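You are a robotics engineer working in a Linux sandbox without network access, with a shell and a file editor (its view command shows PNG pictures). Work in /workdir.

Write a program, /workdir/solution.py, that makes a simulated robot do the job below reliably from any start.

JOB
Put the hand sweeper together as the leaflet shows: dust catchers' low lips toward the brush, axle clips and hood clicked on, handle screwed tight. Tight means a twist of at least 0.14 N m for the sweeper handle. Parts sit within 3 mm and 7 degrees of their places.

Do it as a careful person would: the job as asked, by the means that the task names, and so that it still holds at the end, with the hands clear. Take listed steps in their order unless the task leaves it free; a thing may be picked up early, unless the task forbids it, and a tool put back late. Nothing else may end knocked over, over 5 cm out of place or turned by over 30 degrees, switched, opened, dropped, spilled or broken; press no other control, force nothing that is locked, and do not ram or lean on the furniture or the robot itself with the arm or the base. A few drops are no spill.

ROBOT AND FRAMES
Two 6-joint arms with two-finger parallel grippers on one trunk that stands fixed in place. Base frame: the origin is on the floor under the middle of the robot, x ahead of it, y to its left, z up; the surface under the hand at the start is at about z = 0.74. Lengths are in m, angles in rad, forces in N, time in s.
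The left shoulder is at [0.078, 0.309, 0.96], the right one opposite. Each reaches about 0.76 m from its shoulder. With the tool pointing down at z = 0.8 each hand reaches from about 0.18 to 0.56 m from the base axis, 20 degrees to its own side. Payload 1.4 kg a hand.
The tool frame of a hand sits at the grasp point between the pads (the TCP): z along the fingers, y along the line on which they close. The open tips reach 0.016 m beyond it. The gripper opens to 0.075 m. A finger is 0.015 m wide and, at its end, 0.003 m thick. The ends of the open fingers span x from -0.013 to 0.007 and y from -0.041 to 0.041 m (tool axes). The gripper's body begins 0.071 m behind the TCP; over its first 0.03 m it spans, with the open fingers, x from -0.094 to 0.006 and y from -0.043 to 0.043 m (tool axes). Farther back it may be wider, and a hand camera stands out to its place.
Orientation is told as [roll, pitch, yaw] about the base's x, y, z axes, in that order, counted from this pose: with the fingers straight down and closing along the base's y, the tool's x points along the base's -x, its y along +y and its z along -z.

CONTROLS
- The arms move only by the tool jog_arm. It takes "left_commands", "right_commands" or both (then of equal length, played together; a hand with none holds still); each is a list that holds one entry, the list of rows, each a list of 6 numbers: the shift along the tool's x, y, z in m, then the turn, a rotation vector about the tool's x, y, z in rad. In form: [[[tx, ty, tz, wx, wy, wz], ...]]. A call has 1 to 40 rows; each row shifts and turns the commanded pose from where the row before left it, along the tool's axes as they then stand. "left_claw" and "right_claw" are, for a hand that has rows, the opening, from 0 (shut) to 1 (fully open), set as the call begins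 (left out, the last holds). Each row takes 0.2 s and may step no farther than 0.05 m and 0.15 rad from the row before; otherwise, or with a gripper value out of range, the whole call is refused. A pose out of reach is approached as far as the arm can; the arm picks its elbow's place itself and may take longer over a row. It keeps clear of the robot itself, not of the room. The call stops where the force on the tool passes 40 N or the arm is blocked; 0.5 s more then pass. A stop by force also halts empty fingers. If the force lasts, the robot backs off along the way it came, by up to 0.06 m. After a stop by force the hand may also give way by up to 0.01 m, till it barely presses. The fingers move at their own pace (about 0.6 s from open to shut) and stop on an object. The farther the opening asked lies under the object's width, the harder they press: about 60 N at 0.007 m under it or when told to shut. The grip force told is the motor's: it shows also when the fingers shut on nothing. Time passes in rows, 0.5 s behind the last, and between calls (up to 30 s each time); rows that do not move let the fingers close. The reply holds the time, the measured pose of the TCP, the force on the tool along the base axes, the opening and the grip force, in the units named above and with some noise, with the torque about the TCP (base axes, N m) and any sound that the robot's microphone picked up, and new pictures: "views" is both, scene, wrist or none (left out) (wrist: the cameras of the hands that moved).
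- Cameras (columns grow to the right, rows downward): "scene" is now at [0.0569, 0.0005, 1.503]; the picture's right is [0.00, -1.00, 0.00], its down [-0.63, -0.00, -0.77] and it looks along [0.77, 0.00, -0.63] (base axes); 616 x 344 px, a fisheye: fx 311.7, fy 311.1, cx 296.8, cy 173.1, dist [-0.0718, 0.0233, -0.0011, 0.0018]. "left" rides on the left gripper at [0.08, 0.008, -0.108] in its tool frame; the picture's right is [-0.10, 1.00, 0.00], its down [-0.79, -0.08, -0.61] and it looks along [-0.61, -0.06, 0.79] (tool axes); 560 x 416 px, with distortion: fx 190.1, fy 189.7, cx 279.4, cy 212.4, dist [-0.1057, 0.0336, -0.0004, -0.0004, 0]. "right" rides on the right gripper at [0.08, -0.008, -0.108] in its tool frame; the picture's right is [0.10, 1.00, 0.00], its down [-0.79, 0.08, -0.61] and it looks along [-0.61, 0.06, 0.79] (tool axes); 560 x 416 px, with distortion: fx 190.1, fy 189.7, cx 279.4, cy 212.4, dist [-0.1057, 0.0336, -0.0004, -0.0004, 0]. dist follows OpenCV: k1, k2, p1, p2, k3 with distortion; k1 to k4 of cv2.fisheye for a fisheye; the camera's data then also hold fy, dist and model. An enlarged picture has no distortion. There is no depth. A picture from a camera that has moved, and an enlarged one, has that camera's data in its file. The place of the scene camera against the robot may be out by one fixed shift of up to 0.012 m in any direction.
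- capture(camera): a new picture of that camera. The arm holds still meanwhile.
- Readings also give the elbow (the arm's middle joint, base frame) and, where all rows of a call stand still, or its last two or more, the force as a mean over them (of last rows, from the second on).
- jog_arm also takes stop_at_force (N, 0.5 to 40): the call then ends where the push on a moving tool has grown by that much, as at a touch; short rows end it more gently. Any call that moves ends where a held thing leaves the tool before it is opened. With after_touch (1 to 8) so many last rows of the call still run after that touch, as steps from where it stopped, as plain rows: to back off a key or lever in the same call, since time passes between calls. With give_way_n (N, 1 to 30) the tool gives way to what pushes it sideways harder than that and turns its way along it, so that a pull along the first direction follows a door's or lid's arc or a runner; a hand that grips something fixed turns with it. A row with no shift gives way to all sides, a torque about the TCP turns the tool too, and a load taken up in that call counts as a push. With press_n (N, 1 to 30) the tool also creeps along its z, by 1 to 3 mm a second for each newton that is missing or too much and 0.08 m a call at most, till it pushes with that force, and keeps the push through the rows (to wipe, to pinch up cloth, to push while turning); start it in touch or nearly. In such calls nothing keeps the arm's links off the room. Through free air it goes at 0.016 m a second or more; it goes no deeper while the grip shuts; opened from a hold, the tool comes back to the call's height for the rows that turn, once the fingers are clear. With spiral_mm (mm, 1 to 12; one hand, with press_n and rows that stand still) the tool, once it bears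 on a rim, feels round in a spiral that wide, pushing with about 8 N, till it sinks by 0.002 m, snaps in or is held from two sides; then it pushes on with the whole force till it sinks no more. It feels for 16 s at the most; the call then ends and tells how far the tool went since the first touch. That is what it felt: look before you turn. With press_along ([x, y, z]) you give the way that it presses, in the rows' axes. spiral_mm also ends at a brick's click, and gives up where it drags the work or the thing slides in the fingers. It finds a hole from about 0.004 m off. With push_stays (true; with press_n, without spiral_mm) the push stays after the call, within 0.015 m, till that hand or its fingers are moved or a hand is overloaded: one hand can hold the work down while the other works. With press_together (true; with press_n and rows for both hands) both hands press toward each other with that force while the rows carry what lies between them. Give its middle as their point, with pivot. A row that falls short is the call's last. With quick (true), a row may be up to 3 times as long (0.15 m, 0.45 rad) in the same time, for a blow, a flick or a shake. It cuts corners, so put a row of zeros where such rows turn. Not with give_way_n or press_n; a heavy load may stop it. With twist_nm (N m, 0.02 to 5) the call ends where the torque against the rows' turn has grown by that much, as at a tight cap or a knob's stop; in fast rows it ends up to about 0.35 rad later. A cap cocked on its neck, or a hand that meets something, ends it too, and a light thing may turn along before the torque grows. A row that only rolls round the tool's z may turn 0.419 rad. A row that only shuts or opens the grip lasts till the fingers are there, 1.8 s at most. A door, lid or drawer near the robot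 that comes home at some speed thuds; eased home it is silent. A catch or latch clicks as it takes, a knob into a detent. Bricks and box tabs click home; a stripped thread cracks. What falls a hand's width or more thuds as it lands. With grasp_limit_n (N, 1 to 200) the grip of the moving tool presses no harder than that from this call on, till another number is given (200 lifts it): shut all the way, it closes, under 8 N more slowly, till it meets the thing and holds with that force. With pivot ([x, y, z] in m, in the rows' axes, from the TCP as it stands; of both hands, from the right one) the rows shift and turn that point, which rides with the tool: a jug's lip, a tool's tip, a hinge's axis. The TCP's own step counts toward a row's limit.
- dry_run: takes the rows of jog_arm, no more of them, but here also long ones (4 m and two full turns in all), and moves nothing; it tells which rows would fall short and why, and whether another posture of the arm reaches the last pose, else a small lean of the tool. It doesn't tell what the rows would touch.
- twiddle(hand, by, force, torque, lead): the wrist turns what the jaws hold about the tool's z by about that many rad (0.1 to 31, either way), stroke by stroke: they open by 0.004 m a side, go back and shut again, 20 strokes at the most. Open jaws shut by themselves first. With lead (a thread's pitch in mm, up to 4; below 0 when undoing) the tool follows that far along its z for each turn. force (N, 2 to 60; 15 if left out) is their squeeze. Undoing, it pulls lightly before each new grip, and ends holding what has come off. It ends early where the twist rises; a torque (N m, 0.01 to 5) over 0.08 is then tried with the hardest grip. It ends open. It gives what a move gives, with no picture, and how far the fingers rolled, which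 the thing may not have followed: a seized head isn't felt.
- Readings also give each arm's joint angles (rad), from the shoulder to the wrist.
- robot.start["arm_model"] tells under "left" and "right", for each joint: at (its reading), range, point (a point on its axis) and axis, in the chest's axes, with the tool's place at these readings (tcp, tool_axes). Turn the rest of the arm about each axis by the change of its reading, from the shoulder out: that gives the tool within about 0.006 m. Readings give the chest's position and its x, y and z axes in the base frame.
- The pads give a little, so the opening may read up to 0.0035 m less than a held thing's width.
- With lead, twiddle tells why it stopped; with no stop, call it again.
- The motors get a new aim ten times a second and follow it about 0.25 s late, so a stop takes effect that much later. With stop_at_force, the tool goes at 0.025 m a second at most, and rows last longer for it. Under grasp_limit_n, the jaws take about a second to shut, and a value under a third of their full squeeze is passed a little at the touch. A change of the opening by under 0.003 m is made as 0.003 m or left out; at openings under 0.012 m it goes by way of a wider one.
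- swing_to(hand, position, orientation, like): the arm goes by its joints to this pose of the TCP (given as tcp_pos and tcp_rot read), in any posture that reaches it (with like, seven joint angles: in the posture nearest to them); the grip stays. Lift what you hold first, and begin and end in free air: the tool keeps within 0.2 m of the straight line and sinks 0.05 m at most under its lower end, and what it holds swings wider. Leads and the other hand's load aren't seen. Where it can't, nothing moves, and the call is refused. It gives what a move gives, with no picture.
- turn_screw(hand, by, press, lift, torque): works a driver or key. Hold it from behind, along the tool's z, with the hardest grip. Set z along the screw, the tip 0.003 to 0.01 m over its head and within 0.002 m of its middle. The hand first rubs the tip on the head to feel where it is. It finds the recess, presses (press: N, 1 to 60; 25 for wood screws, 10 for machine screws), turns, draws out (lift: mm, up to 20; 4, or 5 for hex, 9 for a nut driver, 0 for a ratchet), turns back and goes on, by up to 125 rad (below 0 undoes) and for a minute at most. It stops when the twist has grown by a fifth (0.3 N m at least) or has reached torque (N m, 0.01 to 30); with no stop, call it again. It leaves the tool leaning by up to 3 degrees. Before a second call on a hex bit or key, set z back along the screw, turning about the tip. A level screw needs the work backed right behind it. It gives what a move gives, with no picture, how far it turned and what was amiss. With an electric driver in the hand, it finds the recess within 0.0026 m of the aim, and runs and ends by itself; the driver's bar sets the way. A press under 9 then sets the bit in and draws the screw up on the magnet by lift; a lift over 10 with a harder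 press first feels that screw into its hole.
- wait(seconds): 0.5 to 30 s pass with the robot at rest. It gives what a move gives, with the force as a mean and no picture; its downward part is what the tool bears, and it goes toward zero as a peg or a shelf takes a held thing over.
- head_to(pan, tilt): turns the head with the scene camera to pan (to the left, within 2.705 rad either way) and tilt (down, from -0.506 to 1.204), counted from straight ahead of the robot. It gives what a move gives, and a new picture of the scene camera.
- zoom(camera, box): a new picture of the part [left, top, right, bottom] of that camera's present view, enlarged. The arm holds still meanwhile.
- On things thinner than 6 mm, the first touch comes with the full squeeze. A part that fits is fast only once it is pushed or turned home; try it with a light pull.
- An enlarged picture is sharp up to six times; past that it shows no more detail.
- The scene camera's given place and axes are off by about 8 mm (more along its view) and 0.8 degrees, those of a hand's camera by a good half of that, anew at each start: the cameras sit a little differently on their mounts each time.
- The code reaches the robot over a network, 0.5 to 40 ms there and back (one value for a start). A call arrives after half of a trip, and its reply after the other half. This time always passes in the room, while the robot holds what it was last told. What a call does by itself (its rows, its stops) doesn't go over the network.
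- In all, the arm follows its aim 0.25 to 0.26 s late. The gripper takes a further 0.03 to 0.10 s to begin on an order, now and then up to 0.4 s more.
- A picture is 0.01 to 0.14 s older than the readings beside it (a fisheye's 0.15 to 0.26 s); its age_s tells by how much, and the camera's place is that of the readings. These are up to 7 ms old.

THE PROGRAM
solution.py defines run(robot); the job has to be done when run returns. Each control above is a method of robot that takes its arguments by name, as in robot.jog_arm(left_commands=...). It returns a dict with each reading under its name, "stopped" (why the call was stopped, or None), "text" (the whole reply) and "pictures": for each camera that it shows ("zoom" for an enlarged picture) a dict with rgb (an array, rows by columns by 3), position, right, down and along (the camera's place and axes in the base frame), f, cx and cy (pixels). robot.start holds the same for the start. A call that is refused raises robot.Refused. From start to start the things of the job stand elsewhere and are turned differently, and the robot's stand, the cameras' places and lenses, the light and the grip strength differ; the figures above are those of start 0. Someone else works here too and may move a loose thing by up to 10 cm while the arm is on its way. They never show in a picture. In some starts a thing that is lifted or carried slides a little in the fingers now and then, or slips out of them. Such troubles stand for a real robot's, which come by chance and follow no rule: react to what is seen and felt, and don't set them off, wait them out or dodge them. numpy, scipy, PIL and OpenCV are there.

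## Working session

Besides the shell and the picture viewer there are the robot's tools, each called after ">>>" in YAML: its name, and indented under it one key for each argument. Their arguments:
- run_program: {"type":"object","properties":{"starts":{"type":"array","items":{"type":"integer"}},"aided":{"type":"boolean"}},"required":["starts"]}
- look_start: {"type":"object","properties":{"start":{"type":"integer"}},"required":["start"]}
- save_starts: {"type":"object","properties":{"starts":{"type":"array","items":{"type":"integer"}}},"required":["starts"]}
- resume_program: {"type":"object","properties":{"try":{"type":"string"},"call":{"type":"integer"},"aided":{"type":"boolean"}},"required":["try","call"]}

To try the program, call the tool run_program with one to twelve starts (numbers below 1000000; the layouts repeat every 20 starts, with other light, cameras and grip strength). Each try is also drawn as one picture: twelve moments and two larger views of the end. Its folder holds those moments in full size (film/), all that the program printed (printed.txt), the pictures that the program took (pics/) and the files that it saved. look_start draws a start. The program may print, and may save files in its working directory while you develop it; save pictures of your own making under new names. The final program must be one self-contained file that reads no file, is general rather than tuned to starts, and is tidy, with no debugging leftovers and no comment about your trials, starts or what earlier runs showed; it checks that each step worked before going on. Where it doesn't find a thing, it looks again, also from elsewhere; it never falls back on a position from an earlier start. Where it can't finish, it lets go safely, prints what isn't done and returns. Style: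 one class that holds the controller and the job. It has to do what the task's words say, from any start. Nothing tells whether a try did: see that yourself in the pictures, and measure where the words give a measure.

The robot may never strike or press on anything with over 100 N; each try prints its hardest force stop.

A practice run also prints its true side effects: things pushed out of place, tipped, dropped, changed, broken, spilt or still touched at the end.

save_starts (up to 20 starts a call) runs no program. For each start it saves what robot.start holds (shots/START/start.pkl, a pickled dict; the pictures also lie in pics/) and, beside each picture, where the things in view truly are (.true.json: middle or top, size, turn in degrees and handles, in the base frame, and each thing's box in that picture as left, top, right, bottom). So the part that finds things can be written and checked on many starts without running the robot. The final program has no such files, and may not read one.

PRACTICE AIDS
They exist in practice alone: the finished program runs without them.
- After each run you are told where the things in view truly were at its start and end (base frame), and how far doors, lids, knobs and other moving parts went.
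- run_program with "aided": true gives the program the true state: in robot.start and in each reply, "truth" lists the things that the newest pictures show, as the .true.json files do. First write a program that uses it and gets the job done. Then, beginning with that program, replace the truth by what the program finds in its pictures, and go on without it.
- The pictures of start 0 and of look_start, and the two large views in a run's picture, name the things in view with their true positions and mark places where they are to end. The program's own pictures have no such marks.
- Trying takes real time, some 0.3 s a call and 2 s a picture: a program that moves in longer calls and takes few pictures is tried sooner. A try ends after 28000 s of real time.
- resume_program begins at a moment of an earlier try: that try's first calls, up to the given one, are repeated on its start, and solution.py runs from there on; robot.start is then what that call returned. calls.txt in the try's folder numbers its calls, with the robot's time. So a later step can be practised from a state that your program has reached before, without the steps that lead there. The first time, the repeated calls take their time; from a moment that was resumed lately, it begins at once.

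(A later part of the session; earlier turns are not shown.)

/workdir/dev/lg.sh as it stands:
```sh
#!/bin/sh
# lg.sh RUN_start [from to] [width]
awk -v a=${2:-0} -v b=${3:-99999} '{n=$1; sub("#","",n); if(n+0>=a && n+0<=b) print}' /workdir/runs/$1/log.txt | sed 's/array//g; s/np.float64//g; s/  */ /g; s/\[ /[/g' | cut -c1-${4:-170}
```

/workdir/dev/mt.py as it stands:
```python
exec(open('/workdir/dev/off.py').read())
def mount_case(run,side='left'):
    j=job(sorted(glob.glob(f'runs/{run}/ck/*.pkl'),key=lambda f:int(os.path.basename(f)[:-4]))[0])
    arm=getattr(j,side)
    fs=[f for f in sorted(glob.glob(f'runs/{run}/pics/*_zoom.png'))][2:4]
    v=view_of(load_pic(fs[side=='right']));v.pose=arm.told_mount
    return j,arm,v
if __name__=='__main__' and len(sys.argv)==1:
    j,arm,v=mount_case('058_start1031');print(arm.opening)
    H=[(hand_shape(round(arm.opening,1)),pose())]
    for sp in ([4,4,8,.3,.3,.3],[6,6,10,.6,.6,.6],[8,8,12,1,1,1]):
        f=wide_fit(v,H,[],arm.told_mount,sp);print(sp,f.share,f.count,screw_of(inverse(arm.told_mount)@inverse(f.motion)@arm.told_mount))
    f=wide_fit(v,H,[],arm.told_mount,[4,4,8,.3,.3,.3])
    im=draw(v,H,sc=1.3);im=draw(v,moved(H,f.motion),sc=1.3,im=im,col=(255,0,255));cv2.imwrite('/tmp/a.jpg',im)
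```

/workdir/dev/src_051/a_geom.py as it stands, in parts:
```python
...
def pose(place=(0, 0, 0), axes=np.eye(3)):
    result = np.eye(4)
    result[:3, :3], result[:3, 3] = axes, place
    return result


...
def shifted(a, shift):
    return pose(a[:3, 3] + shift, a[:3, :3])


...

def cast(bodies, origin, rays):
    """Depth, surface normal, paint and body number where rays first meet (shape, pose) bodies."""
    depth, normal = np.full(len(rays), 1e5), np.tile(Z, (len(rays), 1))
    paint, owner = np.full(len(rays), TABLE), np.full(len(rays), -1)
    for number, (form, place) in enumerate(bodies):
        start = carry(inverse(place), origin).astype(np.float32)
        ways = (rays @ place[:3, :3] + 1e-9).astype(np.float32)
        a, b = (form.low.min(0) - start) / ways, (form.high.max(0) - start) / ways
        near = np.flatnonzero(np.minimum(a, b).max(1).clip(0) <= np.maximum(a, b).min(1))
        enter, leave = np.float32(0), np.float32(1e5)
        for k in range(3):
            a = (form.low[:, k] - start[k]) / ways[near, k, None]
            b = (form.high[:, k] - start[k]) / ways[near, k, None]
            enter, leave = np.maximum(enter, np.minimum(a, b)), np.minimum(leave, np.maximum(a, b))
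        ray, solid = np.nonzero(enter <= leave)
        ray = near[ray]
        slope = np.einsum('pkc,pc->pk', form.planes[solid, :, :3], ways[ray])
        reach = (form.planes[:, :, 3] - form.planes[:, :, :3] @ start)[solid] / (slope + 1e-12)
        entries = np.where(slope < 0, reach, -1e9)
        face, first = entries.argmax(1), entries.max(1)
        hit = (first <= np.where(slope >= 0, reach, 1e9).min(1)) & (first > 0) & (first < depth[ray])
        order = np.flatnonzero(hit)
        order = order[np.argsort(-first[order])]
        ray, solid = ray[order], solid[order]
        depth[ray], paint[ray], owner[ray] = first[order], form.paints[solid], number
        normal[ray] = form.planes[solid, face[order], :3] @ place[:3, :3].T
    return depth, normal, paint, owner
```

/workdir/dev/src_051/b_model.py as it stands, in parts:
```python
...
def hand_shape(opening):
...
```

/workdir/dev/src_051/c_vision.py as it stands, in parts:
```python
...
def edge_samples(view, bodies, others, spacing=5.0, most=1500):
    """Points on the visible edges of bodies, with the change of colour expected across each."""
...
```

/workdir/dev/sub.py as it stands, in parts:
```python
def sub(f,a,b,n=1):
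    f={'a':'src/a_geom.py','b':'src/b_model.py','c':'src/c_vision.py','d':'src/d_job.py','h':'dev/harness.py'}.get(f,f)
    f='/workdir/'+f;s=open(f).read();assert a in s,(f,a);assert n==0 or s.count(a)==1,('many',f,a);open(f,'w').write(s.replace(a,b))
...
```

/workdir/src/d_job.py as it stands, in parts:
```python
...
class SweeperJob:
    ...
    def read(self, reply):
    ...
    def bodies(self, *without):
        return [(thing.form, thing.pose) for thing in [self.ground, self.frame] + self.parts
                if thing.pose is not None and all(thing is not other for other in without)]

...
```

View /tmp/m.jpg

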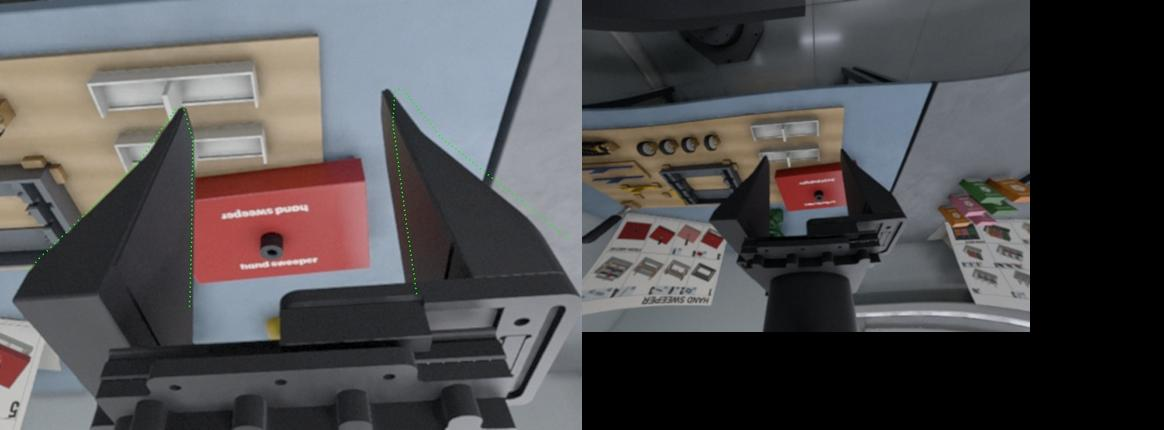

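```bash
cd /workdir && grep -n "cast(" src/*.py && cat > dev/mt2.py <<'E'
import sys;sys.argv=['x','lib']
exec(open('/workdir/dev/mt.py').read())
j,arm,v=mount_case('058_start1031');H=[(hand_shape(70.0),pose())];base=arm.told_mount
print('z\\x',list(range(-16,25,4)))
for dz in range(-24,17,4):
    row=[]
    for dx in range(-16,25,4):
        v.pose=shifted(base,(dx,0,dz));row.append(len(edge_samples(v,H,[],4.0).points))
    print(dz,row)
E
python3 dev/mt2.py; python3 - <<'E'
exec(open('/workdir/dev/sub.py').read())
sub('b' if 'def cast' in open('/workdir/src/b_model.py').read() else 'a','''    """Depth, surface normal, paint and body number where rays first meet (shape, pose) bodies."""
''','''    """Depth, surface normal, paint and body number where rays first meet (shape, pose) bodies.

    What lies right at the origin is a camera's own housing, which hides nothing.
    """
''')
sub('b' if 'def cast' in open('/workdir/src/b_model.py').read() else 'a','& (first > 0) &','& (first > 35) &')
E
python3 dev/mt2.py; python3 dev/mt.py; grep -h " mount " runs/04[4-9]*/log.txt runs/05[058]*/log.txt | sed 's/.*) \[//; s/\]//' | python3 -c "
import sys,numpy as np
a=np.array([l.split() for l in sys.stdin if len(l.split())==6 and '(' not in l],float);print(len(a),a.std(0),a.min(0),a.max(0))"
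```

```text
src/a_geom.py:157:def cast(bodies, origin, rays):
src/c_vision.py:90:    depth, normal, paint, _ = cast(list(bodies) + list(others), eye,
src/c_vision.py:237:    depth, normal, paint, owner = cast(bodies + view.hidden_by, view.pose[:3, 3], rays)
z\x [-16, -12, -8, -4, 0, 4, 8, 12, 16, 20, 24]
-24 [134, 135, 137, 143, 142, 142, 0, 0, 41, 111, 141]
-20 [139, 142, 146, 148, 149, 149, 0, 16, 107, 150, 150]
-16 [148, 151, 152, 153, 157, 157, 0, 111, 156, 156, 156]
-12 [156, 159, 161, 162, 161, 163, 119, 163, 162, 163, 164]
-8 [167, 168, 167, 169, 172, 172, 171, 170, 171, 168, 168]
-4 [174, 176, 177, 178, 178, 179, 179, 178, 177, 174, 175]
0 [178, 184, 189, 185, 187, 186, 185, 184, 184, 183, 180]
4 [182, 188, 190, 195, 195, 194, 194, 195, 188, 190, 186]
8 [188, 194, 195, 198, 202, 200, 201, 200, 199, 195, 195]
12 [195, 198, 202, 204, 205, 207, 209, 204, 206, 201, 199]
16 [204, 204, 206, 209, 210, 210, 211, 213, 206, 203, 198]
z\x [-16, -12, -8, -4, 0, 4, 8, 12, 16, 20, 24]
-24 [134, 135, 137, 143, 142, 142, 144, 144, 145, 145, 147]
-20 [139, 142, 146, 148, 149, 149, 148, 149, 151, 150, 150]
-16 [148, 151, 152, 153, 157, 157, 157, 156, 156, 156, 156]
-12 [156, 159, 161, 162, 161, 163, 163, 163, 162, 163, 164]
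-8 [167, 168, 167, 169, 172, 172, 171, 170, 171, 168, 168]
-4 [174, 176, 177, 178, 178, 179, 179, 178, 177, 174, 175]
0 [178, 184, 189, 185, 187, 186, 185, 184, 184, 183, 180]
4 [182, 188, 190, 195, 195, 194, 194, 195, 188, 190, 186]
8 [188, 194, 195, 198, 202, 200, 201, 200, 199, 195, 195]
12 [195, 198, 202, 204, 205, 207, 209, 204, 206, 201, 199]
16 [204, 204, 206, 209, 210, 210, 211, 213, 206, 203, 198]
70.0
[4, 4, 8, 0.3, 0.3, 0.3] 0.9166666666666666 168 [  1.51   2.01 -11.     0.21   0.06   0.26]
[6, 6, 10, 0.6, 0.6, 0.6] 0.9404761904761905 168 [  1.78   2.14 -10.95   0.28  -0.03   0.32]
[8, 8, 12, 1, 1, 1] 0.9349112426035503 169 [  2.24   2.22 -10.87   0.32  -0.19   0.39]
94 [2.49380321 2.52371263 5.9012063  0.1748007  0.1435557  0.21604581] [ -4.64  -8.28 -13.94  -0.34  -0.3   -0.44] [ 5.67  7.2  13.01  0.48  0.32  0.63]
```

```bash
cd /workdir && grep " swing \|refit handle" runs/058_start1036/log.txt | sed 's/  */ /g' | cut -c1-150 | tail -14; echo; for f in runs/05[58]*/log.txt; do grep " swing " $f | awk '$4=="right"||$4=="left"{ if ($5>$6 && $8>m) m=$8; } END{printf "%s ", m}'; done; echo; grep -l crack runs/*/log.txt; dev/lg.sh 058_start1078 312 425 330 | grep "CAUGHT\|plan\|PICK" | sed 's/CAUGHT dust catcher//' | cut -c1-330
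```

```text
#614 t1109 swing left 30 -80 twist 0.2 F [-3.1 -1.7 1.9] op 26.0 30.5
#617 t1110 refit handle [(0.95, 108)] [38.37 -1.1 66.75 -1.01 0.12 30.07] by [ 0.06 0.02 0. -0.06 0.02 -0. ]
#618 t1118 swing left -70 40 twist -0.01 F [-2.4 2.7 -0.7] op 40.0 0.1
#620 t1126 swing left 30 -80 twist 0.21 F [-3.1 -2.8 1.4] op 26.0 37.9
#623 t1128 refit handle [(0.95, 109)] [38.35 -1.1 66.74 -1.03 0.14 30.07] by [-0.02 0. -0. -0.03 -0. -0. ]
#624 t1135 swing left -70 40 twist -0.07 F [-3.7 5.8 -0.5] op 40.0 0.0
#626 t1142 swing left 30 -80 twist 0.75 F [-3.9 -3.5 1.5] op 26.0 48.3
#629 t1144 refit handle [(0.93, 110)] [38.38 -1.08 66.8 -1.1 0.15 30.07] by [ 0.03 0.03 0.06 -0.06 -0.03 -0. ]
#630 t1151 swing left -70 40 twist -0.08 F [-3.7 4.3 -1. ] op 40.0 0.0
#632 t1158 swing left 30 -80 twist 0.31 F [-4.6 -2.3 1. ] op 26.0 48.1
#635 t1160 refit handle [(0.94, 109)] [38.37 -1.11 66.77 -1.1 0.14 30.07] by [-0.01 -0.04 -0.04 0.01 -0.01 0. ]
#636 t1167 swing left -70 40 twist -0.03 F [-2.7 4. -0.4] op 40.0 0.0
#638 t1175 swing left 30 -80 twist 0.92 F [-3.2 -3.5 3.2] op 26.0 56.1
#641 t1176 refit handle [(0.95, 107)] [38.37 -1.14 66.73 -1.1 0.15 30.07] by [ 0.01 -0.03 -0.04 -0.01 0.01 -0. ]

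0.41 0.5 0.44 0.37 0.41 0.37 0.42 0.41 0.37 0.54 0.37 0.4 0.42 0.37 0.54  0.48 0.36 0.42 0.92 0.44 0.36 0.47 0.43 
#326 t591  l 36 from [-3.8 0.6 36.6 0.5 0.7 -0.1] to [0.8 -0.5 21.8 0.6 0.4 -0.5] push 3.5 [[-3.8, 0.6, -1.4], [-0.2, 0.0, 0.1], [0.0, -0.1, 0.2], [1.2, -0.1, -0.9], [0.7, -0.5, 2.5], [1.7, -0.3, 7.8]]
#339 t606  l 36 from [-1.6 0.3 39.7 0. 0.4 -0.1] to [0.2 -0.8 17.8 0.1 0.9 -0.3] push 3.5 [[-2.7, 0.7, -2.0], [3.6, -1.1, 1.9], [2.9, -1.6, 2.0], [1.2, -0.3, -0.8], [0.2, -0.0, 0.6], [0.1, -0.1, 3.8], [0.2, -0.8, 7.9]]
#351 t620  l 36 from [-0.4 0.3 43.5 -0.1 -0.3 -0.1] to [0.3 1.3 22. 0.5 0.5 -0.1] push 3.5 [[1.4, -0.6, 1.6], [-0.4, -0.1, -2.3], [-1.0, 0.1, -1.7], [-1.6, 0.8, -0.1], [1.5, 0.2, 5.8], [0.3, 1.3, 6.0]]
#372 t645  l 36 from [-2.7 0.6 36.6 -0.1 0.6 -0.2] to [-0.5 -1. 18.2 -0.2 0.8 -0.3] push 3.5 [[-2.7, 0.6, -1.4], [-2.1, 0.7, -4.6], [-2.1, 0.7, -2.1], [3.2, -0.8, 2.9], [2.0, -0.7, 4.7], [-1.9, -0.5, 2.6], [-0.5, -1.0, 8.2]]
#386 t659  l 37 from [-0.5 0.3 41.3 0.3 0. 0. ] to [3.6 2.7 23.2 1.3 -0.2 0.2] push 3.5 [[0.4, 0.0, 0.2], [-1.0, 0.2, -3.5], [-1.0, 0.2, -1.0], [-2.0, 1.0, 0.5], [2.8, -0.5, 4.7], [3.6, 2.7, 7.2]]
#398 t673  l 37 from [0.4 -0.2 43. 0.5 -0.3 -0.2] to [1.7 -1.5 19.5 0.4 0.4 -0.2] push 3.5 [[2.3, -0.7, 1.2], [1.1, -0.4, -0.4], [0.3, -0.7, 0.5], [-1.2, 0.2, -0.8], [-1.1, -0.0, 0.1], [2.1, -1.3, 4.7]]
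#410 t688  l 37 from [0.3 0.2 39.1 -0.7 -0. -0. ] to [5. 1.8 21.5 0.1 -0.2 -0.2] push 3.5 [[1.6, -0.2, -1.0], [1.1, -0.3, 1.0], [0.2, 0.2, 0.8], [-1.5, 0.4, -0.2], [0.9, 0.0, 3.4], [5.6, -0.0, 8.2]]
#424 t702  l 37 from [0.2 -0.2 41.3 0.7 -0.2 0.1] to [2.6 -2.7 18.1 0.4 0.1 -0.1] push 3.5 [[-0.3, -0.3, 0.5], [-1.8, -0.1, -2.9], [-1.8, -0.1, -0.4], [-3.2, 0.8, -2.1], [0.4, -0.2, -0.4], [3.6, -1.2, 4.3], [2.6, -2.7, 8.1]]
```

```bash
cd /workdir && for r in 058_start1036 055_start1037 058_start1030 058_start1029 058_start1033; do echo $r; awk '/ swing /{ if ($5>$6) printf "%s(%s,%s) ", $4, $8, $NF } /refit handle/{n=split($0,a,"[][]"); split(a[4],b," "); printf "z%s | ", b[3]}' <(sed 's/  */ /g' runs/$r/log.txt); echo; done; for r in runs/04[4679]*36 runs/04[4679]*56 runs/049*96; do [ -f $r/log.txt ] && { echo $r; awk '/ swing /{ if ($5>$6) printf "%s(%s,%s) ", $4, $8, $NF }' <(sed 's/  */ /g' $r/log.txt); echo; }; done; cat runs/051_start1016/printed.txt
```

```text
058_start1036
z4. | z3.99 | z4. | right(0.07,55.9) left(0.06,20.4) z73.62 | left(0.01,21.0) z72.37 | left(0.05,21.3) z71.45 | left(0.07,20.3) z70.72 | left(0.08,19.3) z69.98 | left(0.07,21.1) z69.09 | left(0.05,19.7) z68.17 | left(0.02,20.5) z67.32 | left(0.27,20.8) z66.71 | left(0.16,27.1) z66.74 | left(0.2,30.5) z66.75 | left(0.21,37.9) z66.74 | left(0.75,48.3) z66.8 | left(0.31,48.1) z66.77 | left(0.92,56.1) z66.73 | 
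055_start1037
z4.07 | z4.15 | right(0.09,57.3) left(0.05,20.7) z73.01 | left(0.06,21.6) z72.26 | left(0.05,20.4) z71.48 | left(0.05,20.9) z70.67 | left(0.09,22.1) z69.9 | left(0.05,20.2) z68.97 | left(0.09,21.0) z68.2 | left(0.0,20.9) z67.39 | left(0.29,20.7) z66.73 | left(0.31,25.9) z66.66 | left(0.54,32.7) z66.6 | 
058_start1030
z3.99 | z4.08 | right(0.04,56.1) left(0.11,20.4) z72.99 | left(0.07,21.1) z72.24 | left(0.08,20.5) z71.43 | left(0.11,22.1) z70.66 | left(0.07,21.3) z69.84 | left(0.06,20.6) z69.04 | left(0.05,21.8) z68.13 | left(0.1,20.8) z67.39 | left(0.33,21.4) z66.64 | left(0.34,24.8) z66.7 | left(0.54,33.0) z66.63 | 
058_start1029
z3.99 | z4.01 | right(0.08,57.0) left(0.03,19.5) z72.77 | left(0.06,20.8) z72.01 | left(0.03,21.5) z71.22 | left(0.04,20.7) z70.45 | left(0.0,21.9) z69.6 | left(0.02,20.3) z68.81 | left(0.06,21.3) z67.98 | left(0.06,21.6) z67.06 | left(0.25,21.1) z66.47 | left(0.23,25.4) z66.43 | left(0.37,32.5) z66.5 | 
058_start1033
z3.97 | z4.04 | right(-0.02,52.2) left(0.06,19.5) z72.91 | left(0.05,19.8) z72.09 | left(0.08,19.2) z71.32 | left(0.04,19.8) z70.55 | left(0.06,19.1) z69.66 | left(0.08,19.2) z68.76 | left(0.04,19.4) z67.97 | left(0.09,18.4) z67.17 | left(0.3,18.2) z66.51 | left(0.36,30.0) z66.51 | 
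runs/044_start36
right(0.05,55.8) left(0.0,21.1) left(0.02,21.1) left(0.07,21.9) left(0.07,21.0) left(0.08,20.9) left(0.04,21.2) left(0.09,20.0) left(0.03,21.2) left(0.37,20.4) 
runs/047_start56
right(0.08,56.2) left(0.01,21.9) left(0.08,20.6) left(0.04,21.0) left(0.04,20.0) left(0.1,20.1) left(0.06,20.6) left(0.09,19.9) left(0.02,20.2) left(0.25,20.2) left(0.32,24.7) left(0.56,32.1) 
runs/049_start96

The handle is tight with a twist of 0.45 N m.
The sweeper is put together.
```

```bash
cd /workdir && ls && ls src dev | head -100 && wc -l src/* solution.py && cat final.sh mk.sh
```

```text
dev
final.sh
mk.sh
pics
runs
shots
solution.py
src
start0
dev:
H.json
P.json
P2.json
base.py
boardfit.py
body.py
bundle.py
ca.py
cams.py
cover.py
cover2.py
cover3.py
ctl.py
draw.py
drops.py
e1.py
e2.py
e3.py
e4.py
env.py
final_051.py
go.sh
gy.py
harness.py
hbundle.py
lg.sh
lost.py
mont.py
ms.py
mt.py
mt2.py
off.py
plot.py
pmodel.py
rect.py
res.py
shapefit.py
src_047
src_049
src_051
st.py
sub.py
sum.sh
synth.py
t1.py
t2.py
t3.py
t4.py
t5.py
t6.py
t7.py
t8.py
tiletest.py
tr2.py
tr3.py
trace.py
why.py
wr.py
x1.py

src:
a_geom.py
b_model.py
c_vision.py
d_job.py
   188 src/a_geom.py
   335 src/b_model.py
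   354 src/c_vision.py
  1003 src/d_job.py
  1861 solution.py
  3741 total
#!/bin/sh
cd /workdir; cat src/*.py > solution.py; printf '\n\ndef run(robot):\n    SweeperJob(robot).run()\n' >> solution.py
python3 -c "import ast;ast.parse(open('solution.py').read())"; python3 -m pyflakes solution.py; python3 -m pycodestyle --max-line-length=120 solution.py 2>/dev/null | head -20
#!/bin/sh
cd /workdir; cat src/*.py dev/harness.py dev/$1.py > solution.py; python3 -c "import ast;ast.parse(open('solution.py').read())"; python3 -m pyflakes solution.py 2>/dev/null | grep -i undefined
```

```bash
cd /workdir && grep -n "def \|^class " src/c_vision.py src/d_job.py
```

```text
src/c_vision.py:6:def view_of(picture):
src/c_vision.py:18:def to_pixels(view, local):
src/c_vision.py:32:def pixels_of(view, points):
src/c_vision.py:36:def inside(view, pixels, margin=3):
src/c_vision.py:40:def colours_at(image, pixels):
src/c_vision.py:48:def colour_changes(paint, normal):
src/c_vision.py:68:def edge_samples(view, bodies, others, spacing=5.0, most=1500):
src/c_vision.py:106:def edge_candidates(view, samples, reach, blur=0.8):
src/c_vision.py:123:def pixel_motion(view, points, pivot):
src/c_vision.py:132:def moved(bodies, motion):
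src/c_vision.py:136:def rough_fit(view, bodies, others, pivot, spread, guesses=3):
src/c_vision.py:168:def match(candidates, expected, width):
src/c_vision.py:176:def fine_fit(views, bodies, others, pivot, spread, motion=np.eye(4), reaches=(6, 3), spacing=4.0):
src/c_vision.py:211:def wide_fit(view, bodies, others, pivot, spread):
src/c_vision.py:219:def rays_of(view, pixels):
src/c_vision.py:227:def tint(rgb):
src/c_vision.py:233:def paint_map(view, bodies, step):
src/c_vision.py:250:def silhouette(view, form, place, step):
src/c_vision.py:261:def sightings(view, sort, bodies, step=3):
src/c_vision.py:296:def rested(view, form, place, bodies):
src/c_vision.py:309:def weighed(fit, place, bonus=0.0):
src/c_vision.py:314:def fit_part(view, sort, place, bodies, shift, tilt):
src/c_vision.py:322:def laid_flat(eye, sort, place):
src/c_vision.py:333:def fit_loose(view, sort, place, bodies, spread):
src/c_vision.py:345:def spot(view, sort, bodies, hint=None):
src/d_job.py:33:class Setback(Exception):
src/d_job.py:37:def holds(arm, hold):
src/d_job.py:42:def alike(a, b):
src/d_job.py:47:def sits(sort, place, seat):
src/d_job.py:53:class SweeperJob:
src/d_job.py:56:    def __init__(self, robot):
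src/d_job.py:81:    def read(self, reply):
src/d_job.py:91:    def note_pose(self, arm, told):
src/d_job.py:98:    def where(self, arm, joints=None):
src/d_job.py:102:    def joints_for(self, arm, tool):
src/d_job.py:105:    def send(self, arm, aims, opening=None, **options):
src/d_job.py:127:    def bearing(self, arm):
src/d_job.py:132:    def drive(self, arm, path, pace=1.0, free=True, **options):
src/d_job.py:151:    def line(self, arm, start, end):
src/d_job.py:161:    def move(self, arm, tool, pace=0.2, **options):
src/d_job.py:164:    def shift(self, arm, way, pace=0.2):
src/d_job.py:167:    def settle(self, arm):
src/d_job.py:176:    def rates(self, arm):
src/d_job.py:181:    def rest_joints(self, arm):
src/d_job.py:185:    def square_up(self, arm, place):
src/d_job.py:205:    def glide(self, arm, place):
src/d_job.py:215:    def set_jaws(self, arm, opening, rows=3, **options):
src/d_job.py:218:    def travel(self, arm, tool, **options):
src/d_job.py:231:    def park(self, arm):
src/d_job.py:241:    def room(self, arm, tool, opening, far=8, alone=False):
src/d_job.py:251:    def other(self, arm):
src/d_job.py:256:    def bodies(self, *without):
src/d_job.py:260:    def hand(self, arm):
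src/d_job.py:263:    def hands(self):
src/d_job.py:266:    def picture(self, camera, frame=None):
src/d_job.py:271:    def find_mount(self, arm):
src/d_job.py:281:    def survey(self, first=False):
src/d_job.py:309:    def scout(self, arm, far, aside):
src/d_job.py:315:    def spot_missing(self, views):
src/d_job.py:323:    def search(self):
src/d_job.py:330:    def sensitivity(self, arm):
src/d_job.py:338:    def framing(self, arm, part):
src/d_job.py:345:    def look(self, arm, part=None):
src/d_job.py:362:    def take_bearings(self, arm, view):
src/d_job.py:391:    def refit(self, view, part, shift, tilt, enough=0.52):
src/d_job.py:400:    def find_again(self, view, part):
src/d_job.py:417:    def follow(self, view, part):
src/d_job.py:429:    def refit_frame(self, view):
src/d_job.py:439:    def refit_load(self, view, arm, slack=1.0):
src/d_job.py:457:    def strain(self, arm, tool):
src/d_job.py:468:    def ways(self, part, place, pairs, rise=30):
src/d_job.py:490:    def meeting(self, giver, taker):
src/d_job.py:510:    def route(self, starts, ends):
src/d_job.py:524:    def free_places(self, part, lies):
src/d_job.py:545:    def strokes(self, part):
src/d_job.py:565:    def way_to_drag(self, part):
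src/d_job.py:591:    def plan(self, part, goal):
src/d_job.py:625:    def close_in(self, arm, part, hold):
src/d_job.py:656:    def pick(self, arm, part, hold):
src/d_job.py:663:    def drag(self, arm, part, hold, place):
src/d_job.py:672:    def grip(self, arm, part, hold, place):
src/d_job.py:685:    def check_load(self, arm, view, slack=1.0, swing=8):
src/d_job.py:695:    def let_go(self, arm, play=9):
src/d_job.py:701:    def hand_over(self, giver, place, taker, hold):
src/d_job.py:723:    def lay_down(self, arm, place):
src/d_job.py:732:    def line_up(self, arm, goal):
src/d_job.py:751:    def sink(self, arm, place):
src/d_job.py:767:    def on_clip(self, arm):
src/d_job.py:771:    def clicked(self):
src/d_job.py:774:    def press(self, arm):
src/d_job.py:786:    def fit_in(self, arm, place):
src/d_job.py:798:    def swing(self, arm, tool, yaws, pace):
src/d_job.py:803:    def put(self, arm, place, goal):
src/d_job.py:833:    def check_seat(self, arm, part):
src/d_job.py:851:    def advance(self, sort, goal):
src/d_job.py:879:    def widest_stroke(self, part):
src/d_job.py:893:    def tighten(self, part):
src/d_job.py:926:    def recover(self):
src/d_job.py:944:    def set_down(self, arm):
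src/d_job.py:958:    def insist(self, step, *details):
src/d_job.py:974:    def get_ready(self):
src/d_job.py:982:    def assemble(self):
src/d_job.py:989:    def run(self):
```

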